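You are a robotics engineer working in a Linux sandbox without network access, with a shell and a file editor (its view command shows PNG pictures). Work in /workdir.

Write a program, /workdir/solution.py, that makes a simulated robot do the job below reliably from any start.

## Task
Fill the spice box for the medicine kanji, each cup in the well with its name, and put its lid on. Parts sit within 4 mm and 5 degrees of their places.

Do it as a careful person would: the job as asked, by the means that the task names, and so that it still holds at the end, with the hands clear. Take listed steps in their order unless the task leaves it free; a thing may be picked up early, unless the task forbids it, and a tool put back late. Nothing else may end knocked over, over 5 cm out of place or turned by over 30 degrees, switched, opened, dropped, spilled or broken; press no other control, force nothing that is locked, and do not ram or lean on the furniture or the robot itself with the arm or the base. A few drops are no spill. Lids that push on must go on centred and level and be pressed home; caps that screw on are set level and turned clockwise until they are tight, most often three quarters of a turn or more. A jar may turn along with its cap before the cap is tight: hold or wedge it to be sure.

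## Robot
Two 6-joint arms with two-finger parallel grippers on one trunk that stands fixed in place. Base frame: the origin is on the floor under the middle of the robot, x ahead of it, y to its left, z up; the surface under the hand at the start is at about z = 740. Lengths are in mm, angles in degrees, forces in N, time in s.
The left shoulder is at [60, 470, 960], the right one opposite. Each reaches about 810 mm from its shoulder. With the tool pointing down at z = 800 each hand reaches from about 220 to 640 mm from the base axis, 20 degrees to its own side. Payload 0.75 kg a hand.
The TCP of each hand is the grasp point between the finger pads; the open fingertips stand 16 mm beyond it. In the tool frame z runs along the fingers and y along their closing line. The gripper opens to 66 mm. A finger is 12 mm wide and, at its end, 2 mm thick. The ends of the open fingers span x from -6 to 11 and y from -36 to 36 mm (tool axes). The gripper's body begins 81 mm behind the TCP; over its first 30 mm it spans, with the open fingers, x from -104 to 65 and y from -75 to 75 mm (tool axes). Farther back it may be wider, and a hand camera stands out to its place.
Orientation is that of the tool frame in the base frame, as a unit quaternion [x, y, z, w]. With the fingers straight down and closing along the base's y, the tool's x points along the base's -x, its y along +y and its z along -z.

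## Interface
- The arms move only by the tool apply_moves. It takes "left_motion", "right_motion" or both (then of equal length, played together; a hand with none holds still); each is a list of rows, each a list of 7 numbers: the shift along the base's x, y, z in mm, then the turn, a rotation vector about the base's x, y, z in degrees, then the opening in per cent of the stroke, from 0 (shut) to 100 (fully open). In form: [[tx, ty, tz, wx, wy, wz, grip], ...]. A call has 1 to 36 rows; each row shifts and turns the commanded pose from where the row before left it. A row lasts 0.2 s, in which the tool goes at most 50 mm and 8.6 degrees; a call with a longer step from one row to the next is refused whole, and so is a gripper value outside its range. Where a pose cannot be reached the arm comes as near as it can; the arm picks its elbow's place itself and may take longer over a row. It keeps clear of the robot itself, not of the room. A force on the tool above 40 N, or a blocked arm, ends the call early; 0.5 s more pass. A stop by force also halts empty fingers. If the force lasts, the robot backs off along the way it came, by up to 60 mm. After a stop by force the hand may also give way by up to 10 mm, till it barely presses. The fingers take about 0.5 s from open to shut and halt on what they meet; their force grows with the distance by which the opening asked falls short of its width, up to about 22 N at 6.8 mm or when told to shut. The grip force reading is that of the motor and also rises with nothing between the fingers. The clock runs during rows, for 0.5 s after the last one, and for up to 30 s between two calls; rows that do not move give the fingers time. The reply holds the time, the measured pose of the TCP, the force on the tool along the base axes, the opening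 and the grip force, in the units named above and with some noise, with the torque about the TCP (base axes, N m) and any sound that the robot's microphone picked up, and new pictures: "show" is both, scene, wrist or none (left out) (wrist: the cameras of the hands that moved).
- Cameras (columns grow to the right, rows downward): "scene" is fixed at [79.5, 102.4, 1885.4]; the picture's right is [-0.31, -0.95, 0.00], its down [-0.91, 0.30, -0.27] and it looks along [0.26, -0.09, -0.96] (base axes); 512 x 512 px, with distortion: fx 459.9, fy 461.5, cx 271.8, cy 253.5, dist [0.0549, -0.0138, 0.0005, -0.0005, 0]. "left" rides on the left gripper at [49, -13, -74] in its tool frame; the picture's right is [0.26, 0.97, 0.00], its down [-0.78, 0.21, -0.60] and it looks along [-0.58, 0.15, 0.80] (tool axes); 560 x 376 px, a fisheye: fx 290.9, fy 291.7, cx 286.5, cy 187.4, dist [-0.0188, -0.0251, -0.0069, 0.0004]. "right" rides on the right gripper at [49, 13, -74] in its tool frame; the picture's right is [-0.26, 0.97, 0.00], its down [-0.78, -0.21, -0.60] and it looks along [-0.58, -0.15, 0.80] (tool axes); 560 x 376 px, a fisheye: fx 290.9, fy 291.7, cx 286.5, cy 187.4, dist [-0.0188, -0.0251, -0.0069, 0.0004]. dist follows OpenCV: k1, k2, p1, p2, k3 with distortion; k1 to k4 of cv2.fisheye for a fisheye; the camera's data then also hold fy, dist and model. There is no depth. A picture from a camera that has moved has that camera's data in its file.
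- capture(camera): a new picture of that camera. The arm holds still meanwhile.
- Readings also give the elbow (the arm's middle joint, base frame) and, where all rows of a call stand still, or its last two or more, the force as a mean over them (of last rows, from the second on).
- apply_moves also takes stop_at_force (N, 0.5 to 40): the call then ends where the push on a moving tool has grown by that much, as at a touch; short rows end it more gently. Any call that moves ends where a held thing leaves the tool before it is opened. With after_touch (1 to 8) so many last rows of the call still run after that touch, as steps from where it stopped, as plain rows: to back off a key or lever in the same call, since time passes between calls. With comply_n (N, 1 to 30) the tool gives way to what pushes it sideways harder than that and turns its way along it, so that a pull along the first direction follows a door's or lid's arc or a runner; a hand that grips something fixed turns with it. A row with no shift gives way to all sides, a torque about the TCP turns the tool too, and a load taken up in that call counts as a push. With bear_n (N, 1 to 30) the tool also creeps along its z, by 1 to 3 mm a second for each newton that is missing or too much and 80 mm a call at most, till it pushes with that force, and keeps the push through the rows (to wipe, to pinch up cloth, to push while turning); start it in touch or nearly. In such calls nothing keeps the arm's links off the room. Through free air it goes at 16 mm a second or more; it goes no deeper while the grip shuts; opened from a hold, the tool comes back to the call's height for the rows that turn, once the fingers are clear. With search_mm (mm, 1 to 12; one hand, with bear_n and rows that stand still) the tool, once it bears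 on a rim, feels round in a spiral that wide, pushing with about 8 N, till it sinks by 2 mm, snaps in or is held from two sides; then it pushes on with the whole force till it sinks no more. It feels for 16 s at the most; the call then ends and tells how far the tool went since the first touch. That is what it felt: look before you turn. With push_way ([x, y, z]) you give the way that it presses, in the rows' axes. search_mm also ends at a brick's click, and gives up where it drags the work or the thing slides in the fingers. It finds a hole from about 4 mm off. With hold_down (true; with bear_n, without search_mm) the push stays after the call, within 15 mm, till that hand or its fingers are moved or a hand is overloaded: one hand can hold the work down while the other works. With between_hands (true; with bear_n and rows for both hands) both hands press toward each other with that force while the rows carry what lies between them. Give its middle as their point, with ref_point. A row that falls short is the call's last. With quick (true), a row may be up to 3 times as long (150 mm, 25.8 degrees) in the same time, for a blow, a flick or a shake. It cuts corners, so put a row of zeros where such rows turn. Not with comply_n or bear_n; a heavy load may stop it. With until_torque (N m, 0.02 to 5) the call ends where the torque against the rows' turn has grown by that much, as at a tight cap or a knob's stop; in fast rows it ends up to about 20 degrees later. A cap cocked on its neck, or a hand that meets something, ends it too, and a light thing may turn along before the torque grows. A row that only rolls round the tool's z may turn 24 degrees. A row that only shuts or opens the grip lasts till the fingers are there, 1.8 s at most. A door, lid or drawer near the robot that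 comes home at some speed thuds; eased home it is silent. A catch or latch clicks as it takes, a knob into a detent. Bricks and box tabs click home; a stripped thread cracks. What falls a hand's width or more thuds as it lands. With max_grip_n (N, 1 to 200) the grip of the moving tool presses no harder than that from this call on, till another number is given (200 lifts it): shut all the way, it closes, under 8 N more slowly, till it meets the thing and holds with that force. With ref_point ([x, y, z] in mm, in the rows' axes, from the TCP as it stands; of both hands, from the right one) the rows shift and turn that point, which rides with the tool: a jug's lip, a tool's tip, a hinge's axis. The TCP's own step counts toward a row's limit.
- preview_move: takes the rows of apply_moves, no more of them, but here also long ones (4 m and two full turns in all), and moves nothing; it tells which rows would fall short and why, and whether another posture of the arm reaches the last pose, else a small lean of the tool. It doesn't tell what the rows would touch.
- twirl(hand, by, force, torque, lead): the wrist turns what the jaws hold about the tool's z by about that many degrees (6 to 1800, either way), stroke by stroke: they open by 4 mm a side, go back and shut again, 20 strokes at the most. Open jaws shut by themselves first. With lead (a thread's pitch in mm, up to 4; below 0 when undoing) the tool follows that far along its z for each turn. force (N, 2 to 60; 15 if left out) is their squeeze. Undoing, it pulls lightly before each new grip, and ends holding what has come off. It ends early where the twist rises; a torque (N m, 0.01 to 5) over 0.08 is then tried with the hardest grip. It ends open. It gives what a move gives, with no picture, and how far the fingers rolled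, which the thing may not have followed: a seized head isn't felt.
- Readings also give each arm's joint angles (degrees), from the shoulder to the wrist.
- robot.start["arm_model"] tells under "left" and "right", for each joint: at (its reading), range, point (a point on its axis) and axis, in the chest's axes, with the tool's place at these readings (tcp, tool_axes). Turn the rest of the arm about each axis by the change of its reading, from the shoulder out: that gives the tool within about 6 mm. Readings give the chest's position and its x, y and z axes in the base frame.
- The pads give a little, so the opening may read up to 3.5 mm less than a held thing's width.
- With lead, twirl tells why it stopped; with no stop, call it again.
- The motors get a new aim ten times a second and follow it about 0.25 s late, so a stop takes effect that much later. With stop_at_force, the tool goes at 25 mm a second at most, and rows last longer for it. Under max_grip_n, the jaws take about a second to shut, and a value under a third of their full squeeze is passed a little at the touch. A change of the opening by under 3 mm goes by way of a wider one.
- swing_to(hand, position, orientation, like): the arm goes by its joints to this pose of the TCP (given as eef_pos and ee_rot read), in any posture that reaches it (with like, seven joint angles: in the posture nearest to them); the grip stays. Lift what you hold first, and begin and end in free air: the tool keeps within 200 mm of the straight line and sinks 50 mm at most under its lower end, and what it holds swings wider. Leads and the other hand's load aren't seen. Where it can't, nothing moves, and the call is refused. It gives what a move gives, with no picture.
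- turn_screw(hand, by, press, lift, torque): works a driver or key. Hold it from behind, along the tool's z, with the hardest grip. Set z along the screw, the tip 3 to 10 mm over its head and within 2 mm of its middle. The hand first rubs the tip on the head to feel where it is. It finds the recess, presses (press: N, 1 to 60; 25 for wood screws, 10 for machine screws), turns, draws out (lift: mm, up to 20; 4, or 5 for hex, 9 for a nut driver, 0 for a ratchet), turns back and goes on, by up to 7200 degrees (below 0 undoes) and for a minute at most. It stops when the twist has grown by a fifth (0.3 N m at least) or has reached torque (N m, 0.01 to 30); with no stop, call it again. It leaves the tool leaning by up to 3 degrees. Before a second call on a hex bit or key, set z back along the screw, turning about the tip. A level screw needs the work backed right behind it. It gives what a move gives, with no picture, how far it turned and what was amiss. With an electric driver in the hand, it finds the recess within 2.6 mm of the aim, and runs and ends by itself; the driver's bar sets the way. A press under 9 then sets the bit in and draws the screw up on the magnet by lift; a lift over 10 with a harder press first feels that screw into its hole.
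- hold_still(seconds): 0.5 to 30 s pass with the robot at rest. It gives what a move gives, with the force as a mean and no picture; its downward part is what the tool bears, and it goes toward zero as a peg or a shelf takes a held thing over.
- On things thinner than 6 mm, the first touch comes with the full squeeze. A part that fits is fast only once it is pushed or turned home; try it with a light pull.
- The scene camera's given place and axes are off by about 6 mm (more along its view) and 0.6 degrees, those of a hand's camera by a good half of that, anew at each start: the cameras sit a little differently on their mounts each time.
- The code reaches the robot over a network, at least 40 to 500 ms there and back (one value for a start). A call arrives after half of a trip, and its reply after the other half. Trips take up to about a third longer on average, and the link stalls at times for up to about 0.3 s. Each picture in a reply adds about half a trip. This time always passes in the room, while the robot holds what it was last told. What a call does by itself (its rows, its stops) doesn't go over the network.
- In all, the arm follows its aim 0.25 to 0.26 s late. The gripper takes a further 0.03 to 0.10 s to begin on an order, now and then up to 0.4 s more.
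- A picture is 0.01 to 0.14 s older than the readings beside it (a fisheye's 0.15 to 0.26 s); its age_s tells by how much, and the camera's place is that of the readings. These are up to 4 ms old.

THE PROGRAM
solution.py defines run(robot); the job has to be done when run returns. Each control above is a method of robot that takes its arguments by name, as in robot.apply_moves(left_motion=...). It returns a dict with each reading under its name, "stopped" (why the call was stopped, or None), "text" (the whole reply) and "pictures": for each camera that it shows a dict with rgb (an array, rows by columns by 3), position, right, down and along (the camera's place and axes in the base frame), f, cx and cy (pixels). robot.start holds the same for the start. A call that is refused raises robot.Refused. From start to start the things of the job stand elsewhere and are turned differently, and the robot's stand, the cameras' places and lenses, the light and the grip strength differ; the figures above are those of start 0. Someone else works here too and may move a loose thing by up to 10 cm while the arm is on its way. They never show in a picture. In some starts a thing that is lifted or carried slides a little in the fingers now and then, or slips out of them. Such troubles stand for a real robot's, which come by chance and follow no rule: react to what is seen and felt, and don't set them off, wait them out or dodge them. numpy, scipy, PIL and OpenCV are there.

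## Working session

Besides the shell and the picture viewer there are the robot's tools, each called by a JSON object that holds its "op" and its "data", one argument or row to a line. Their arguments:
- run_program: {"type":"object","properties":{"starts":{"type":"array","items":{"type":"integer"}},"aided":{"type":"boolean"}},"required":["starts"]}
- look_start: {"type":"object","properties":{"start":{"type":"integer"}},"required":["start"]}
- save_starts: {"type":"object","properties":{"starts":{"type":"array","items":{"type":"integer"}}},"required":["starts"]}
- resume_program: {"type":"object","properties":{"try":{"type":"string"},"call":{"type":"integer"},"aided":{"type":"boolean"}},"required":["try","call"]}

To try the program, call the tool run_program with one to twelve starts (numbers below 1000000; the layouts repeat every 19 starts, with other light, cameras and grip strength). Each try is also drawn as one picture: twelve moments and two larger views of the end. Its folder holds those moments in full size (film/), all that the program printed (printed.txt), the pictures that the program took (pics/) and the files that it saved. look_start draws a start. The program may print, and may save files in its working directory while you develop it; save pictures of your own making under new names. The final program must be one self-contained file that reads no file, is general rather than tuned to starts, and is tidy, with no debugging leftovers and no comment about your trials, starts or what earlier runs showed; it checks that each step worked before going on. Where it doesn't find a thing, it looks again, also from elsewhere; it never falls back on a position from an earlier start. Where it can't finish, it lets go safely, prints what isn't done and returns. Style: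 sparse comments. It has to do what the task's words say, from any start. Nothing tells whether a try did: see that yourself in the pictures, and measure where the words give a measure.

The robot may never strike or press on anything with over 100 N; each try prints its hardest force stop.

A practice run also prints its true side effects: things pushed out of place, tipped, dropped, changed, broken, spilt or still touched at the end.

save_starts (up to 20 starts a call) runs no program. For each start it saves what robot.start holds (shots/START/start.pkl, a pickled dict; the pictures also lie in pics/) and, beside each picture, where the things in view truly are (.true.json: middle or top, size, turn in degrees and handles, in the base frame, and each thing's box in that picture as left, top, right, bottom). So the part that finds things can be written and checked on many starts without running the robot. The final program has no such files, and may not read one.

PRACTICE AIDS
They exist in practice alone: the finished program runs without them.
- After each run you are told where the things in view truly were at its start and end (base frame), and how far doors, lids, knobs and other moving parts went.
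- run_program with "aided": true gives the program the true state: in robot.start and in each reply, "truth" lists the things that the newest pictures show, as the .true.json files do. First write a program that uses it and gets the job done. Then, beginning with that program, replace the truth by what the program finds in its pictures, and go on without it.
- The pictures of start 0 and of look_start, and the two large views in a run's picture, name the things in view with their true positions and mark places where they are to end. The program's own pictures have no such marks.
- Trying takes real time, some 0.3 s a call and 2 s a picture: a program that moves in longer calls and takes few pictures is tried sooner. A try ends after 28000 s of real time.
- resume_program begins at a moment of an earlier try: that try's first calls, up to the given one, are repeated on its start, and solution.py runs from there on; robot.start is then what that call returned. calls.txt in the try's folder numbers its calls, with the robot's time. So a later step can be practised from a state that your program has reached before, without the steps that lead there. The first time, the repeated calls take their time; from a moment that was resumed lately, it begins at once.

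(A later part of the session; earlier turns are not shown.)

View /workdir/v/r0.png

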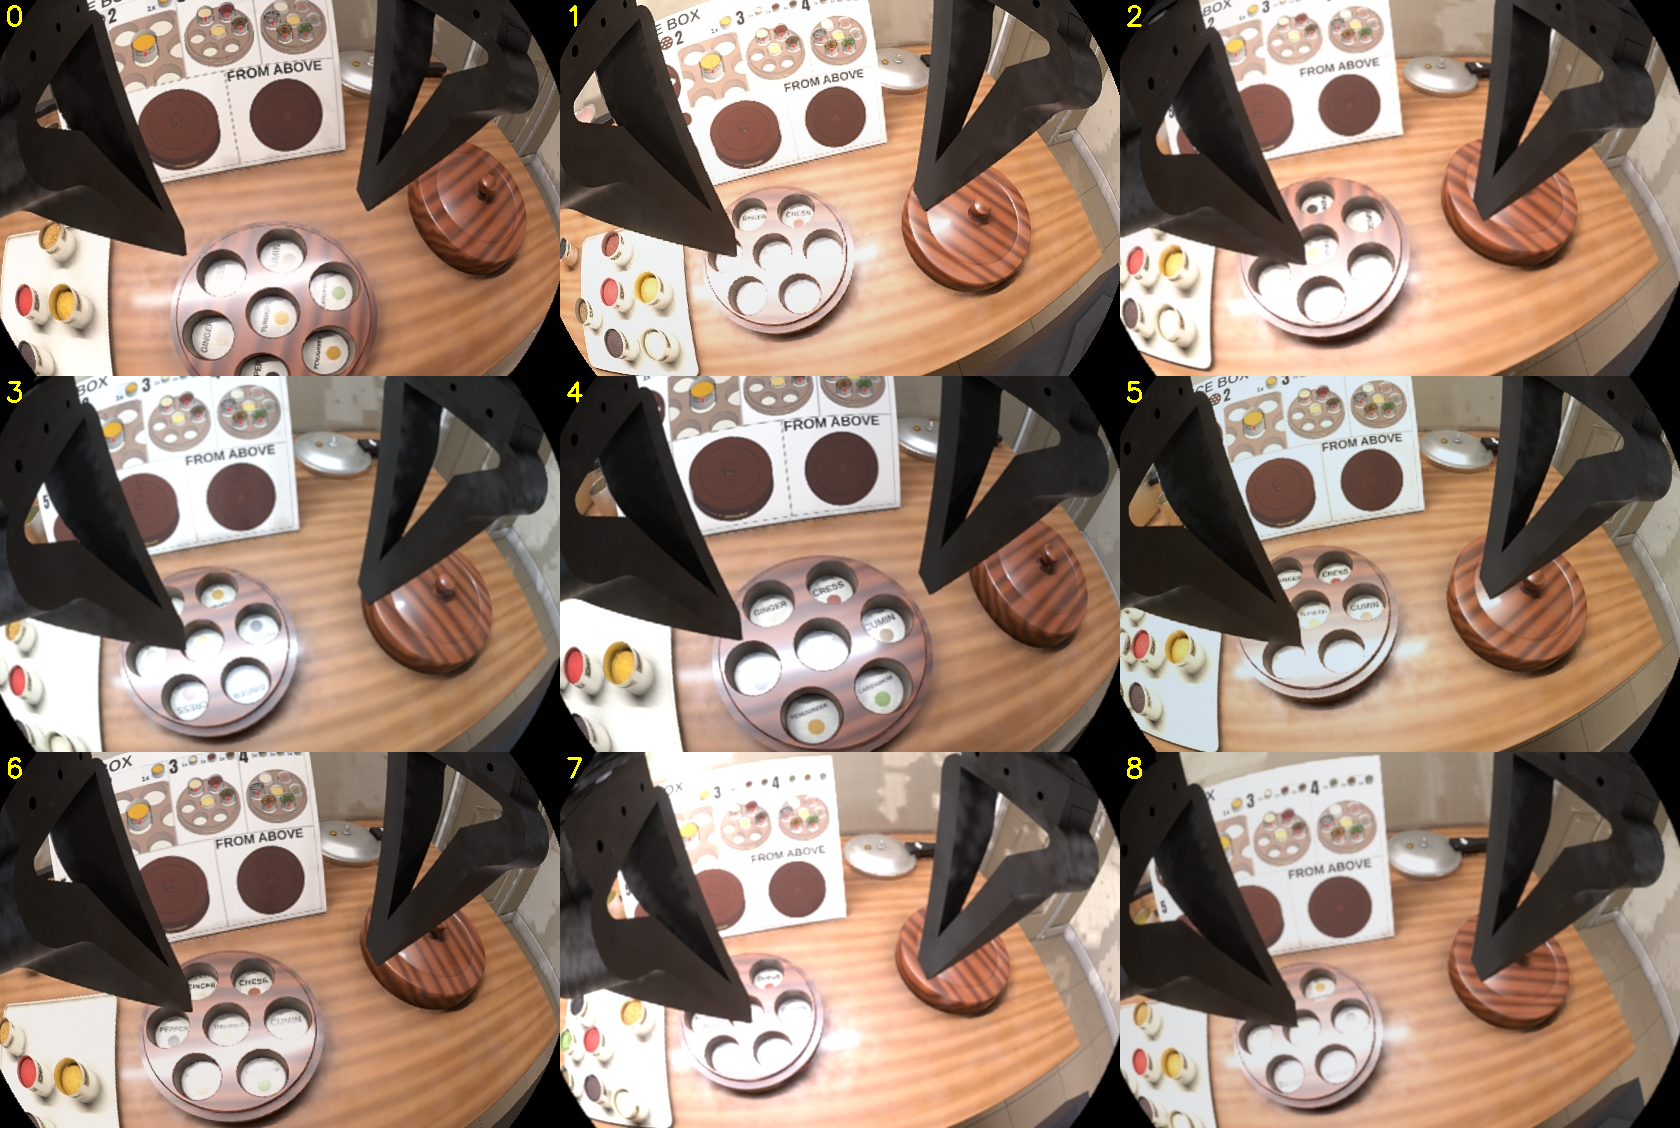

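```bash
cd /workdir; mkdir -p dev; cat > dev/base.py <<'EOF'
import numpy as np, pickle, cv2
from scipy.spatial.transform import Rotation as Rot
R0=np.diag([-1.,1,-1])
def tool(yaw,pitch=0,roll=0):
    return Rot.from_euler('ZYX',[yaw,-pitch,roll],degrees=True).as_matrix()@R0
class Bot:
    def __init__(s,robot):
        s.r=robot; s.last=robot.start; s.log=[('start',None,robot.start)]
        s.p={h:np.array(s.last[h+'_eef_pos']) for h in('left','right')}
        s.R={h:Rot.from_quat(s.last[h+'_ee_rot']).as_matrix() for h in('left','right')}
        s.g={h:100. for h in('left','right')}
    def meas(s,h): return np.array(s.last[h+'_eef_pos']),Rot.from_quat(s.last[h+'_ee_rot']).as_matrix()
    def rows(s,h,rows,tag='',**k):
        r=s.r.apply_moves(**{h+'_motion':[list(map(float,x)) for x in rows]},**k); s.last=r
        for x in rows:
            s.p[h]=s.p[h]+np.array(x[:3]); s.R[h]=Rot.from_rotvec(x[3:6],degrees=True).as_matrix()@s.R[h]; s.g[h]=x[6]
        s.log.append((tag,(h,s.p[h].copy(),s.R[h].copy()),r))
        p,R=s.meas(h)
        print(tag,h,'t',r['t'],'cmd',s.p[h].round(1),'err',(p-s.p[h]).round(1),Rot.from_matrix(R@s.R[h].T).as_rotvec(degrees=True).round(1),'F',r[h+'_contact_force'],'w',r[h+'_width'],r[h+'_finger_force'],r['stopped'])
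        return r
    def go(s,h,p,R=None,g=None,step=30,still=1,tag='',**k):
        R=s.R[h] if R is None else R; g=s.g[h] if g is None else g
        d=np.array(p,float)-s.p[h]; w=Rot.from_matrix(R@s.R[h].T).as_rotvec(degrees=True)
        n=int(max(1,np.ceil(np.linalg.norm(d)/step),np.ceil(np.linalg.norm(w)/7)))
        rows=[[*(d/n),*(w/n),g]]*n+[[0]*6+[g]]*still
        while len(rows)>36:
            s.rows(h,rows[:30]); rows=rows[30:]
        return s.rows(h,rows,tag=tag,**k)
    def cap(s,c,tag=''):
        r=s.r.capture(camera=c); s.log.append((tag,None,r)); return r
    def save(s): pickle.dump(s.log,open('log.pkl','wb'))
EOF
cat > solution.py <<'EOF'
import sys; sys.path.insert(0,'/workdir/dev')
from base import *
def run(robot):
    b=Bot(robot)
    T={t['name']:t for t in robot.start['truth']}
    box=np.array(T['spice box']['centre']); lid=np.array(T['spice box lid']['centre'])
    try:
        r=b.go('left',[300,330,1000],tool(0,0),show='both',tag='L away'); print(r['text']); print(r.keys())
        b.go('right',[box[0]-30,box[1],900],tool(0,0),show='both',tag='box')
        b.go('right',[box[0]-30,box[1],840],tool(0,0),show='wrist',tag='box')
        b.go('right',[box[0]-20,box[1],860],tool(0,-25),show='wrist',tag='box')
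        b.go('right',[box[0]-60,box[1],830],tool(30,25),show='both',tag='box')
        b.go('right',[box[0]-110,box[1]-110,800],tool(45,25),show='both',tag='box')
        b.go('right',[box[0]-110,box[1]-110,930],tool(45,25),tag='box')
        b.go('right',[560,-10,960],tool(0,35),show='wrist',tag='leaf')
        b.go('right',[560,-110,960],tool(0,35),show='wrist',tag='leaf')
        b.go('right',[lid[0]-60,lid[1],900],tool(0,0),show='wrist',tag='lid')
        b.go('right',[lid[0]-20,lid[1],840],tool(0,0),show='wrist',tag='lid')
        b.go('right',[lid[0]-130,lid[1],800],tool(0,25),show='both',tag='lid')
        b.go('right',[lid[0]-130,lid[1],950],tool(0,0),tag='lid')
        b.go('left',[400,260,930],tool(-10,0),show='both',tag='cups')
        c=np.array(T['cumin cup']['centre'])
        b.go('left',[c[0]-10,c[1],830],tool(-20,0),show='wrist',tag='cups')
        r=b.cap('left'); print(r.keys()); print(r['text'])
        r=robot.preview_move(left_motion=[[200,-400,0,0,0,0,100]]); print(r)
    finally: b.save()
EOF
```

```text
(no output)
```

{"op": "run_program", "data": {
  "starts": [2],
  "aided": true
}}

```text
start 2: the program ran to its end; ended at 38 s after 17 calls; force stops 0; side effects: none; picture: runs/003_start2/film.png
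truly, at the start (base frame, mm): spice box middle [449.0, -64.0, 760.0], turned 176.0 degrees; turmeric cup middle [450.0, 143.0, 767.0], turned -97.0 degrees; cumin cup middle [378.0, 319.0, 767.0], turned -104.0 degrees; cress cup middle [466.0, 432.0, 763.0], turned -56.0 degrees; ginger cup middle [365.0, 149.0, 767.0], turned -90.0 degrees; pepper cup middle [547.0, 212.0, 767.0], turned 176.0 degrees; fenugreek cup middle [627.0, 317.0, 763.0], turned -14.0 degrees; cardamom cup middle [463.0, 312.0, 767.0], turned -83.0 degrees; spice box lid middle [471.0, -346.0, 775.0], turned 35.0 degrees; mustard cup middle [372.0, 234.0, 767.0], turned -97.0 degrees; chilli cup middle [456.0, 227.0, 767.0], turned -104.0 degrees; cream tray middle [456.0, 227.0, 745.0], turned -94.0 degrees; leaflet middle [738.0, -14.0, 873.0], turned -89.0 degrees
truly, at the end (base frame, mm): spice box middle [449.0, -64.0, 760.0], turned 176.0 degrees; turmeric cup middle [450.0, 143.0, 767.0], turned -97.0 degrees; cumin cup middle [378.0, 319.0, 767.0], turned -104.0 degrees; cress cup middle [466.0, 432.0, 763.0], turned -56.0 degrees; ginger cup middle [365.0, 149.0, 767.0], turned -90.0 degrees; pepper cup middle [547.0, 212.0, 767.0], turned 176.0 degrees; fenugreek cup middle [627.0, 317.0, 763.0], turned -14.0 degrees; cardamom cup middle [463.0, 312.0, 767.0], turned -83.0 degrees; spice box lid middle [471.0, -346.0, 775.0], turned 35.0 degrees; mustard cup middle [372.0, 234.0, 767.0], turned -97.0 degrees; chilli cup middle [456.0, 227.0, 767.0], turned -104.0 degrees; cream tray middle [456.0, 227.0, 745.0], turned -94.0 degrees; paste cup middle [747.0, 265.0, 776.0], turned -90.0 degrees
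 260. 930.] err [-3.8  4.5  1.7] [-0.4  0.8  0.7] F [-3.8, 2.7, -1.0] w 66.1 0.1 None
cups left t 36.5 cmd [368. 319. 830.] err [-1.8 -0.7  6.7] [-1.1  0.4 -0.1] F [0.4, -1.3, 2.2] w 66.1 0.0 None
dict_keys(['stopped', 'text', 'taken', 'truth', 'pictures'])
taken
{'stopped': None, 'text': 'left hand would fall short: row 1 (row 1: joint 2 at its end (1 is at the shoulder); short by 153.0 mm and 0.0 degrees; no clear posture reaches the last pose from here)', 'left hand would fall short': 'row 1 (row 1: joint 2 at its end (1 is at the shoulder); short by 153.0 mm and 0.0 degrees; no clear posture reaches the last pose from here)', 'truth': [{'name': 'spice box', 'centre': [449.0, -64.0, 760.0], 'size': [216.0, 216.0, 40.0], 'yaw': 176.0, 'tilt': 0, 'foot_top_z': [740.0, 780.0]}, {'name': 'turmeric cup', 'centre': [450.0, 143.0, 767.0], 'size': [49.0, 49.0, 46.0], 'yaw': -97.0, 'tilt': 0, 'foot_top_z': [744.0, 790.0]}, {'name': 'cumin cup', 'centre': [378.0, 319.0, 767.0], 'size': [49.0, 49.0, 46.0], 'yaw': -104.0, 'tilt': 0, 'foot_top_z': [744.0, 790.0]}, {'name': 'cress cup', 'centre': [466.0, 432.0, 763.0], 'size': [49.0, 49.0, 46.0], 'yaw': -56.0, 'tilt': 0, 'foot_top_z': [740.0, 786.0]}, {'name': 'ginger cup', 'centre': [365.0, 149.0, 767.0], 'size': [49.0, 49.0, 46.0], 'yaw': -90.0, 'tilt': 0, 'foot_top_z': [744.0, 790.0]}, {'name': 'pepper cup', 'centre': [547.0, 212.0, 767.0], 'size': [49.0, 49.0, 46.0], 'yaw': 176.0, 'tilt': 0, 'foot_top_z': [744.0, 790.0]}, {'name': 'fenugreek cup', 'centre': [627.0, 317.0, 763.0], 'size': [49.0, 49.0, 46.0], 'yaw': -14.0, 'tilt': 0, 'foot_top_z': [740.0, 786.0]}, {'name': 'cardamom cup', 'centre': [463.0, 312.0, 767.0], 'size': [49.0, 49.0, 46.0], 'yaw': -83.0, 'tilt': 0, 'foot_top_z': [744.0, 790.0]}, {'name': 'spice box lid',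 'centre': [471.0, -346.0, 775.0], 'size': [216.0, 216.0, 71.0], 'yaw': 35.0, 'tilt': 0, 'foot_top_z': [740.0, 811.0]}, {'name': 'mustard cup', 'centre': [372.0, 234.0, 767.0], 'size': [49.0, 49.0, 46.0], 'yaw': -97.0, 'tilt': 0, 'foot_top_z': [744.0, 790.0]}, {'name': 'chilli cup', 'centre': [456.0, 227.0, 767.0], 'size': [49.0, 49.0, 46.0], 'yaw': -104.0, 'tilt': 0, 'foot_top_z': [744.0, 790.0]}, {'name': 'cream tray', 'centre': [456.0, 227.0, 745.0], 'size': [270.0, 270.0, 11.0], 'yaw': -94.0, 'tilt': 0, 'foot_top_z': [740.0, 751.0]}, {'name': 'paste cup', 'centre': [747.0, 265.0, 776.0], 'size': [56.0, 56.0, 72.0], 'yaw': -90.0, 'tilt': 0, 'foot_top_z': [740.0, 812.0]}], 'pictures': {}}
```

```bash
cd /workdir/runs/003_start2; ls . pics film; cut -c1-250 printed.txt | head -40; cat calls.txt | cut -c1-150 | head -5; cat pics/*003*.json
```

```text
.:
calls.txt
film
film.png
log.pkl
pics
printed.txt
solution.py

film:
00_0s.png
01_3s.png
02_5s.png
03_5s.png
04_12s.png
05_14s.png
06_20s.png
07_25s.png
08_29s.png
09_29s.png
10_34s.png
11_38s.png

pics:
000_left.json
000_left.png
000_right.json
000_right.png
000_scene.json
000_scene.png
001_left.json
001_left.png
001_scene.json
001_scene.png
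002_right.json
002_right.png
002_scene.json
002_scene.png
003_right.json
003_right.png
004_right.json
004_right.png
005_right.json
005_right.png
005_scene.json
005_scene.png
006_right.json
006_right.png
006_scene.json
006_scene.png
008_right.json
008_right.png
010_right.json
010_right.png
011_right.json
011_right.png
013_right.json
013_right.png
014_right.json
014_right.png
014_scene.json
014_scene.png
016_left.json
016_left.png
016_scene.json
016_scene.png
017_left.json
017_left.png
018_left.json
018_left.png
L away left t 2.6 cmd [ 300.  330. 1000.] err [-0.6 -0.1  2.6] [-0.3  0.6  0. ] F [3.3, -2.6, 1.9] w 66.1 0.2 None
t: 2.6
left_eef_pos: [299.4, 329.9, 1002.6]
left_ee_rot: [0.0, 1.0, -0.003, -0.005]
left_contact_force: [3.3, -2.6, 1.9]
left_torque: [0.07, 0.03, 0.02]
left_width: 66.1
left_finger_force: 0.2
left_joint angles: [29.9, -14.0, 0.0, 116.1, 0.6, 78.2, 29.7]
left_elbow: [45.4, 479.9, 1268.5]
right_eef_pos: [331.9, -118.5, 1002.2]
right_ee_rot: [-0.002, 1.0, -0.007, -0.006]
right_contact_force: [1.2, 2.8, 1.7]
right_torque: [-0.08, 0.03, -0.05]
right_width: 66.0
right_finger_force: 0.1
right_joint angles: [52.2, 17.9, 0.0, 76.9, 0.1, 86.3, 51.9]
right_elbow: [153.4, -351.8, 1225.2]
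left joints allow a turn about the tool's z of: [200.0, -140.0]
chest position: [-0.0, -0.0, 960.0]
chest axes: [[1.0, 0.0, 0.0], [0.0, 1.0, 0.0], [0.0, 0.0, 1.0]]
dict_keys(['stopped', 'text', 't', 'left_eef_pos', 'left_ee_rot', 'left_contact_force', 'left_torque', 'left_width', 'left_finger_force', 'left_joint angles', 'left_elbow', 'right_eef_pos', 'right_ee_rot', 'right_contact_force', 'right_torque', 'righ
box right t 5.0 cmd [419. -64. 900.] err [-4.3 -0.1 -1. ] [-0.1  0.2  0.1] F [-7.8, -8.4, -1.1] w 66.0 0.1 None
box right t 6.8 cmd [419. -64. 840.] err [-2.7  1.9  3.3] [ 0.3 -0.3  0.1] F [0.6, 0.9, 1.2] w 66.0 0.1 None
box right t 8.9 cmd [429. -64. 860.] err [-4.2 -1.1 -3.6] [-0.  -2.  -0.1] F [-5.0, -5.1, 0.9] w 66.0 0.0 None
box right t 12.0 cmd [389. -64. 830.] err [-2.2 -5.3 -9.6] [ 0.7 -0.7  0.5] F [4.8, 5.7, -3.3] w 66.0 0.0 None
box right t 14.4 cmd [ 339. -174.  800.] err [-4.9 -1.3 -2.8] [ 1.6 -0.2  0.7] F [3.0, 4.5, -2.7] w 66.0 0.1 None
box right t 16.8 cmd [ 339. -174.  930.] err [-5.8 -3.4 -7.9] [1.1 0.3 0.8] F [-1.4, 0.6, -3.6] w 66.0 0.1 None
leaf right t 19.7 cmd [560. -10. 960.] err [-6.5 -8.  -8.8] [-0.  -1.3  1.9] F [-7.2, -7.0, 0.0] w 66.0 0.1 None
leaf right t 21.9 cmd [ 560. -110.  960.] err [ -8.8  -4.  -18.1] [-0.4 -0.6  2.1] F [7.6, 7.6, -0.4] w 66.0 0.1 None
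lid right t 25.1 cmd [ 411. -346.  900.] err [-8.4 -3.3 -1.5] [ 1.5 -1.4  1.4] F [5.5, 1.6, -0.8] w 66.0 0.1 None
lid right t 26.9 cmd [ 451. -346.  840.] err [-14.5  -5.5   0.7] [ 1.7 -1.1  1.4] F [-5.9, -0.6, 0.7] w 66.0 0.0 None
lid right t 29.3 cmd [ 341. -346.  800.] err [-8.2 -6.   1.8] [ 0.7 -1.6  1.6] F [4.8, 2.2, -1.6] w 66.0 0.1 None
lid right t 32.1 cmd [ 341. -346.  950.] err [-13.9  -6.   -3.7] [ 1.1 -0.8  1.1] F [-0.3, 0.8, -3.7] w 66.0 0.0 None
cups left t 34.1 cmd [400. 260. 930.] err [-3.8  4.5  1.7] [-0.4  0.8  0.7] F [-3.8, 2.7, -1.0] w 66.1 0.1 None
cups left t 36.5 cmd [368. 319. 830.] err [-1.8 -0.7  6.7] [-1.1  0.4 -0.1] F [0.4, -1.3, 2.2] w 66.1 0.0 None
dict_keys(['stopped', 'text', 'taken', 'truth', 'pictures'])
taken
{'stopped': None, 'text': 'left hand would fall short: row 1 (row 1: joint 2 at its end (1 is at the shoulder); short by 153.0 mm and 0.0 degrees; no clear posture reaches the last pose from here)', 'left hand would fall short': 'row 1 (row 1: joint 
1 2.6 s apply_moves
2 5.0 s apply_moves
3 6.8 s apply_moves
4 8.9 s apply_moves
5 12.0 s apply_moves
{"position": [366.7, -49.6, 917.7], "right": [0.2537, 0.9672, 0.0076], "down": [0.7735, -0.2075, 0.5988], "along": [0.5808, -0.146, -0.8009], "f": 290.9, "cx": 286.5, "cy": 187.4, "fy": 291.7, "dist": [-0.0188, -0.0251, -0.0069, 0.0004], "model": "fisheye", "age_s": 0.191}
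```

```bash
cd /workdir; cat > dev/mont.py <<'EOF'
import sys,cv2,numpy as np
def mont(ims,out,cols=3,scale=1.0,labels=None):
    h=max(i.shape[0] for i in ims); w=max(i.shape[1] for i in ims)
    rows=-(-len(ims)//cols); M=np.zeros((rows*h,cols*w,3),np.uint8)
    for k,i in enumerate(ims):
        i=i.copy()
        if labels: cv2.putText(i,str(labels[k]),(4,16),0,0.5,(0,255,255),1)
        M[k//cols*h:k//cols*h+i.shape[0],k%cols*w:k%cols*w+i.shape[1]]=i
    if scale!=1: M=cv2.resize(M,None,fx=scale,fy=scale,interpolation=cv2.INTER_AREA if scale<1 else cv2.INTER_CUBIC)
    cv2.imwrite(out,M)
if __name__=='__main__':
    out,cols,scale=sys.argv[1],int(sys.argv[2]),float(sys.argv[3]); fs=sys.argv[4:]
    ims=[cv2.imread(f) for f in fs]
    ims=[i[::-1,::-1] if ('left' in f or 'right' in f) else i for i,f in zip(ims,fs)]
    mont(ims,out,cols,scale,[f.split('/')[-1][:-4] for f in fs])
EOF
P=runs/003_start2/pics; python3 dev/mont.py v/a.png 3 1 $P/00[2-8]_right.png $P/01[0-4]_right.png $P/01[67]_left.png
```

```text
(no output)
```

View /workdir/v/a.png

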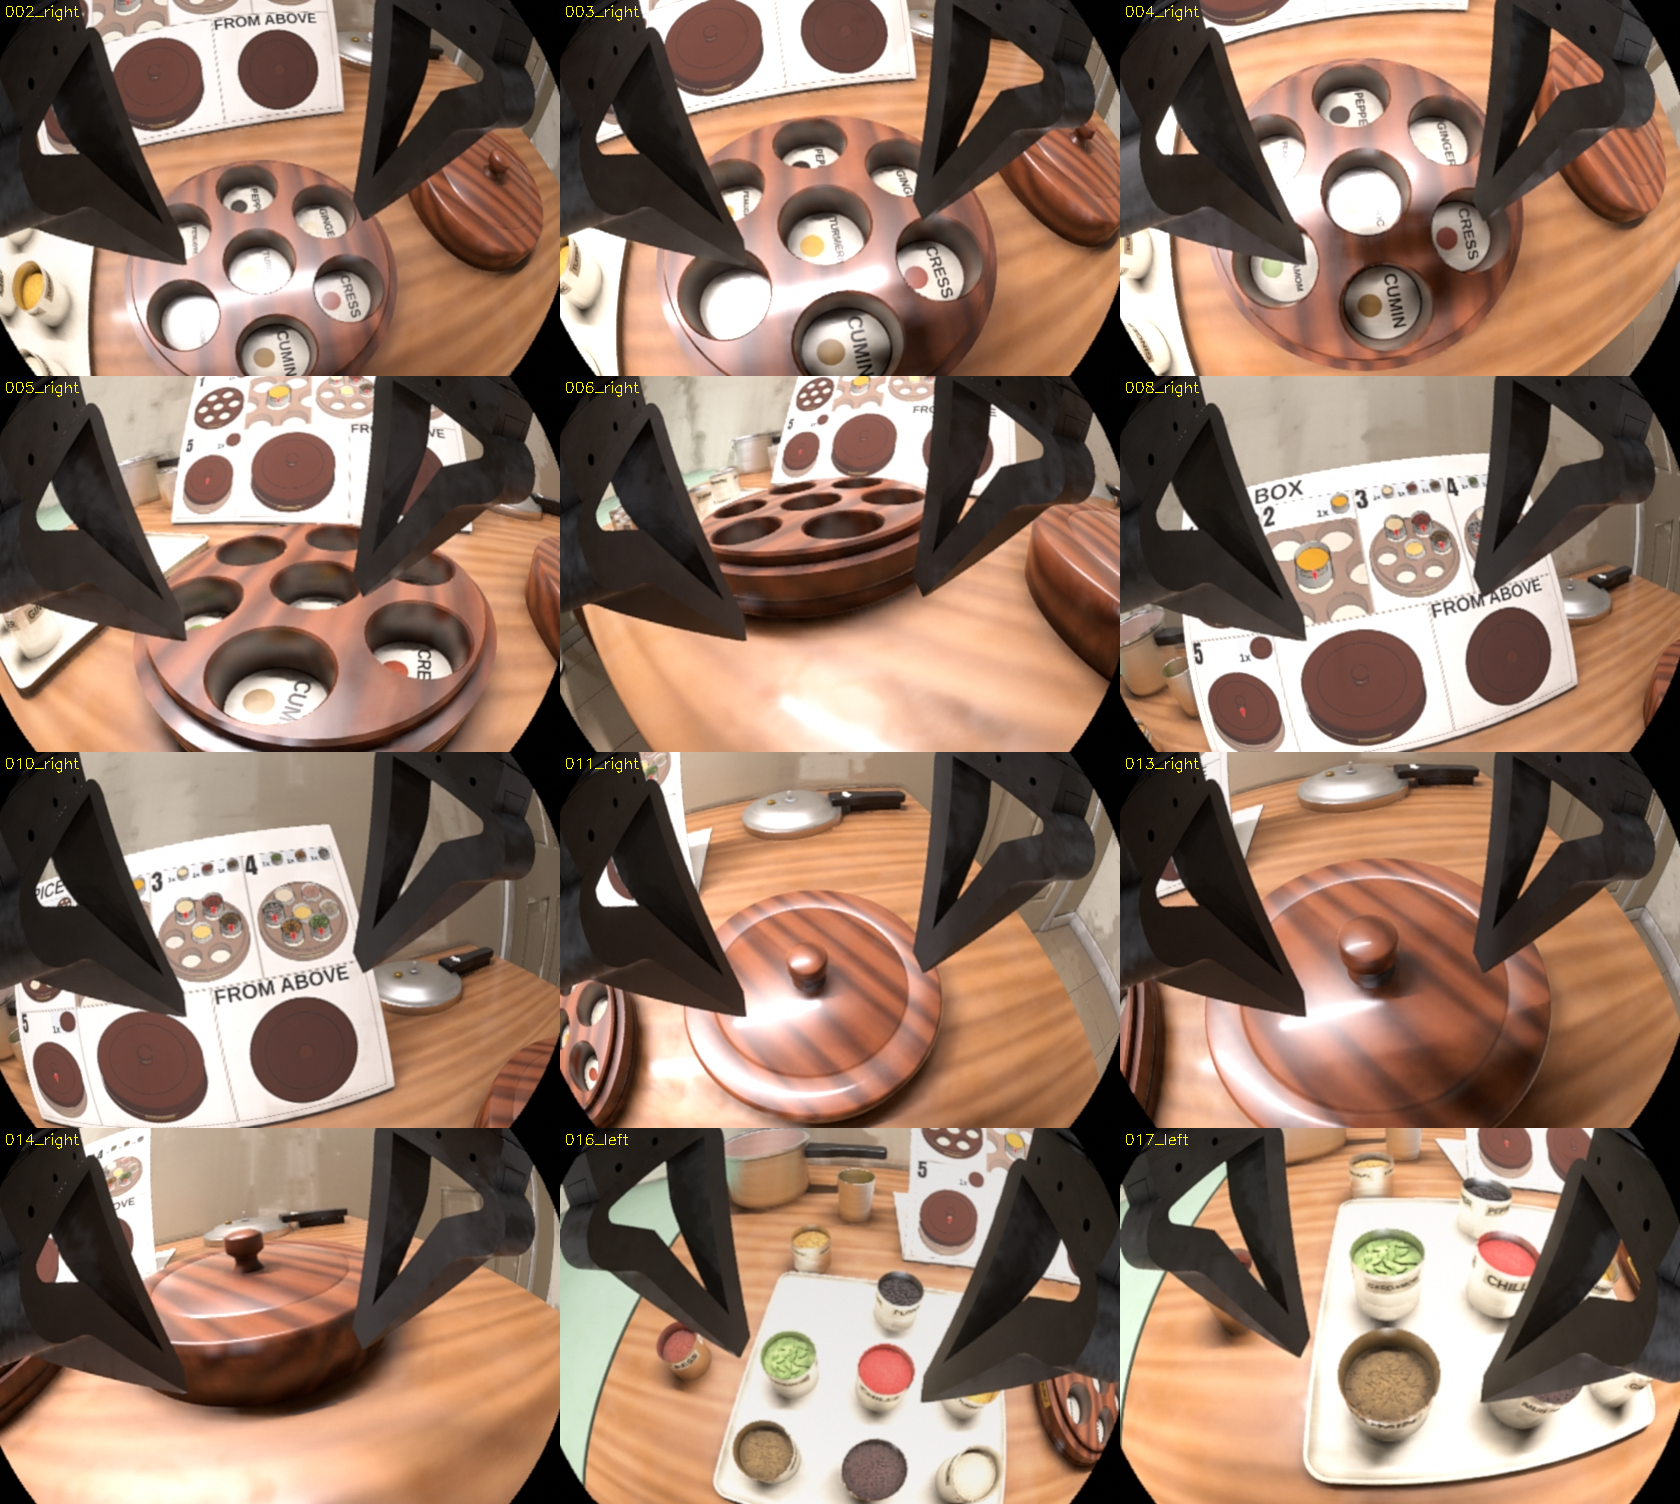

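```bash
cd /workdir; python3 -c "
import cv2,numpy as np
P='runs/003_start2/pics/'
def L(n): return cv2.imread(P+n+'.png')[::-1,::-1]
def z(n,x,y,w,h,s): return cv2.resize(L(n)[y:y+h,x:x+w],None,fx=s,fy=s,interpolation=cv2.INTER_CUBIC)
a=np.hstack([z('017_left',180,80,250,250,3),z('005_right',130,126,250,250,3)])
b=np.hstack([z('006_right',125,90,250,167,3),z('014_right',125,90,250,167,3)])
cv2.imwrite('v/a.png',np.vstack([a,b]))
"
```

```text
(no output)
```

View /workdir/v/a.png

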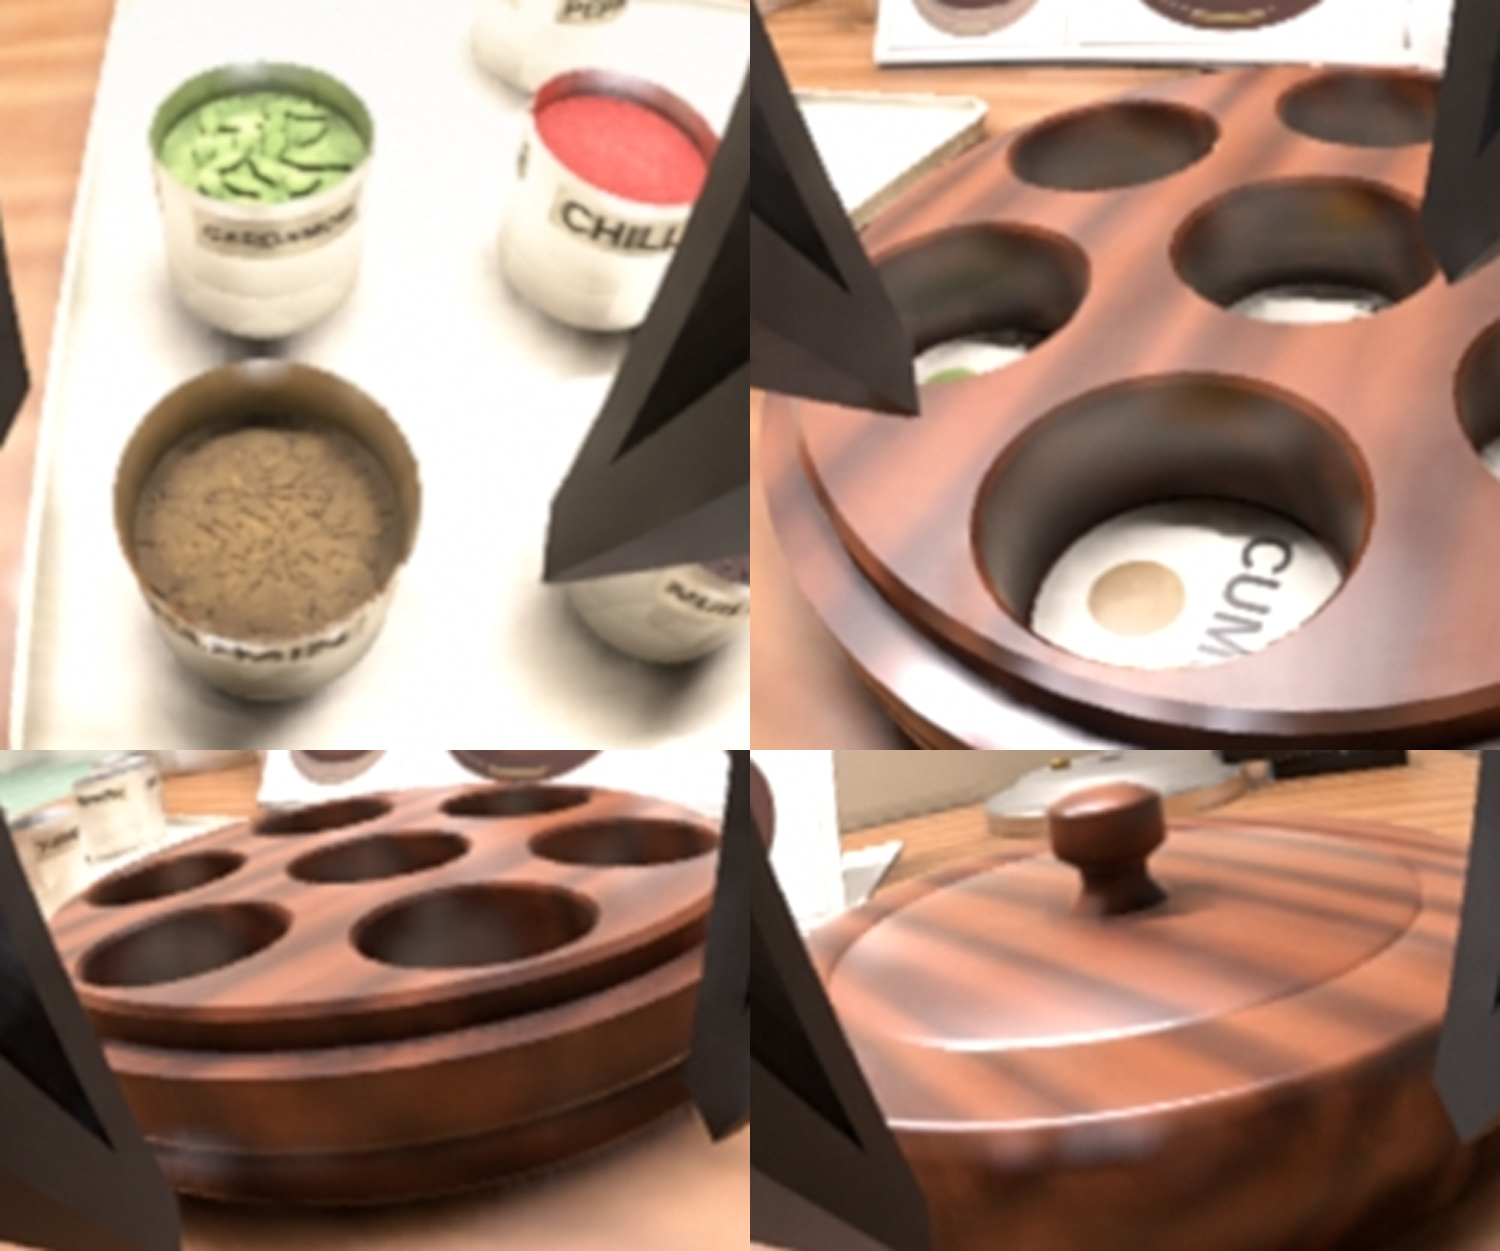

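View /workdir/runs/003_start2/film.png

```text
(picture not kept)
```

```bash
cd /workdir; cat > dev/cam.py <<'EOF'
import numpy as np, cv2, pickle
from scipy.spatial.transform import Rotation as Rot
from scipy.optimize import least_squares
from scipy import ndimage as ni
class Cam:
    def __init__(s,p):
        s.rgb=p['rgb']; s.C=np.array(p['position'],float)
        M=np.array([p['right'],p['down'],p['along']],float).T
        s.R=Rot.from_matrix(M).as_matrix()
        s.f=np.array([p['f'],p['fy']]); s.c=np.array([p['cx'],p['cy']]); s.k=np.array(p['dist']); s.fish=p['model']=='fisheye'
    def projc(s,X):
        k=s.k
        if s.fish:
            r=np.hypot(X[...,0],X[...,1])+1e-9; t=np.arctan2(r,X[...,2]); t2=t*t
            td=t*(1+t2*(k[0]+t2*(k[1]+t2*(k[2]+t2*k[3]))))
            return X[...,:2]*(td/r)[...,None]*s.f+s.c
        x=X[...,0]/X[...,2]; y=X[...,1]/X[...,2]; r2=x*x+y*y; q=1+r2*(k[0]+r2*(k[1]+r2*k[4]))
        return np.stack([x*q+2*k[2]*x*y+k[3]*(r2+2*x*x),y*q+k[2]*(r2+2*y*y)+2*k[3]*x*y],-1)*s.f+s.c
    def proj(s,P,C=None,R=None):
        return s.projc((P-(s.C if C is None else C))@(s.R if R is None else R))
    def top(s,x0,y0,z,half,res=1.,C=None,R=None):
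        a=np.arange(half,-half,-res); X,Y=np.meshgrid(x0+a,y0+a,indexing='ij')
        uv=s.proj(np.stack([X,Y,X*0+z],-1),C,R).astype(np.float32)
        return cv2.remap(s.rgb,uv[...,0],uv[...,1],cv2.INTER_CUBIC)
def circ(c,r,n=72):
    a=np.linspace(0,2*np.pi,n,endpoint=False); return np.array(c,float)+r*np.stack([np.cos(a),np.sin(a),0*a],-1)
EOF
cat > dev/t1.py <<'EOF'
import sys; sys.path.insert(0,'dev')
from cam import *; from mont import mont
log=pickle.load(open('runs/003_start2/log.pkl','rb'))
ims=[]
for i in [2,3,4]:
    c=Cam(log[i][2]['pictures']['right'])
    ims.append(c.top(449,-64,780,140,0.5)[...,::-1])
mont(ims,'v/a.png',3)
EOF
python3 dev/t1.py
```

```text
(no output)
```

View /workdir/v/a.png

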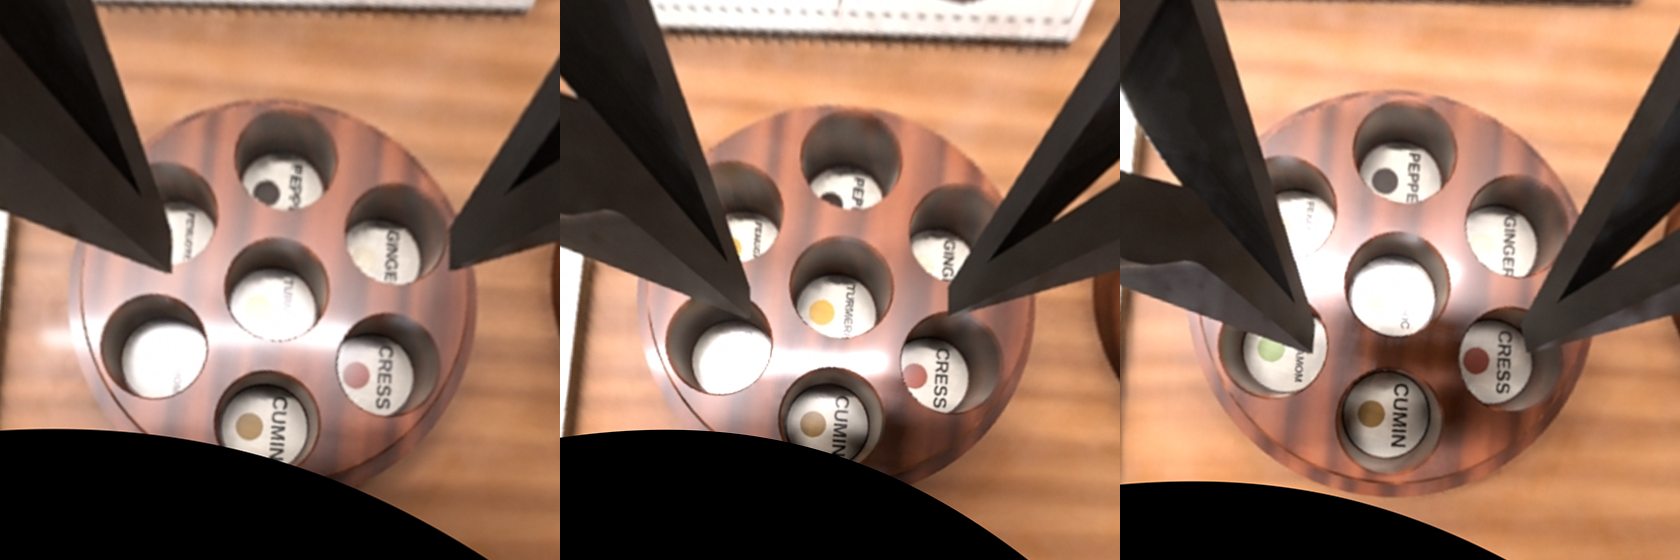

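```bash
cd /workdir; cat > solution.py <<'EOF'
import sys; sys.path.insert(0,'/workdir/dev')
from base import *
SH={'left':np.array([60,470.]),'right':np.array([60,-470.])}
def reach(h,p,R):
    w=np.array(p)-200*R[:,2]; return np.linalg.norm([*(w[:2]-SH[h]),w[2]-960])
def run(robot):
    b=Bot(robot)
    T={t['name']:t for t in robot.start['truth']}
    box=np.array(T['spice box']['centre'])
    rng=np.random.default_rng(int(box[0]))
    def go(h,p,R,**k):
        b.p[h],b.R[h]=b.meas(h)
        return b.go(h,p,R,**k)
    def park(h):
        s=1 if h=='left' else -1
        p,R=b.meas(h); go(h,[p[0],p[1],max(p[2],950)],R)
        return go(h,[250,s*620,1000],tool(s*35,0),show='both',tag='park')
    try:
        park('left'); park('right')
        for h in ['right','left']:
            az=np.degrees(np.arctan2(*(box[:2]-SH[h])[::-1]))
            go(h,[*(box[:2]*0.7+SH[h]*0.3),980],tool(az,0))
            n=0
            for it in range(3000):
                yaw=az+rng.uniform(-70,70); pit=rng.uniform(-25,30); rol=rng.uniform(-20,20)*(rng.random()<.5)
                R=tool(yaw,pit,rol)
                look=R@np.array([-.45,0,.9]); tgt=np.array([*box[:2],780])+np.r_[rng.uniform(-35,35,2),0]
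                C=tgt-look*rng.uniform(140,330)
                p=C-R@np.array([49,0,-74.])
                if p[2]<835 or reach(h,p,R)>590 or p[0]>box[0]+20: continue
                go(h,p,R,show='wrist',tag='box'); n+=1
                if n%4==0:
                    for k in range(2):
                        go(h,b.meas(h)[0]+np.r_[rng.uniform(-12,12,2),5],b.meas(h)[1],show='wrist',tag='box')
                if n>=(20 if h=='right' else 12): break
            for g in (75,40,0,100): go(h,*b.meas(h),g=g,still=3,show='wrist',tag='grip')
            park(h)
    finally: b.save()
EOF
```

```text
(no output)
```

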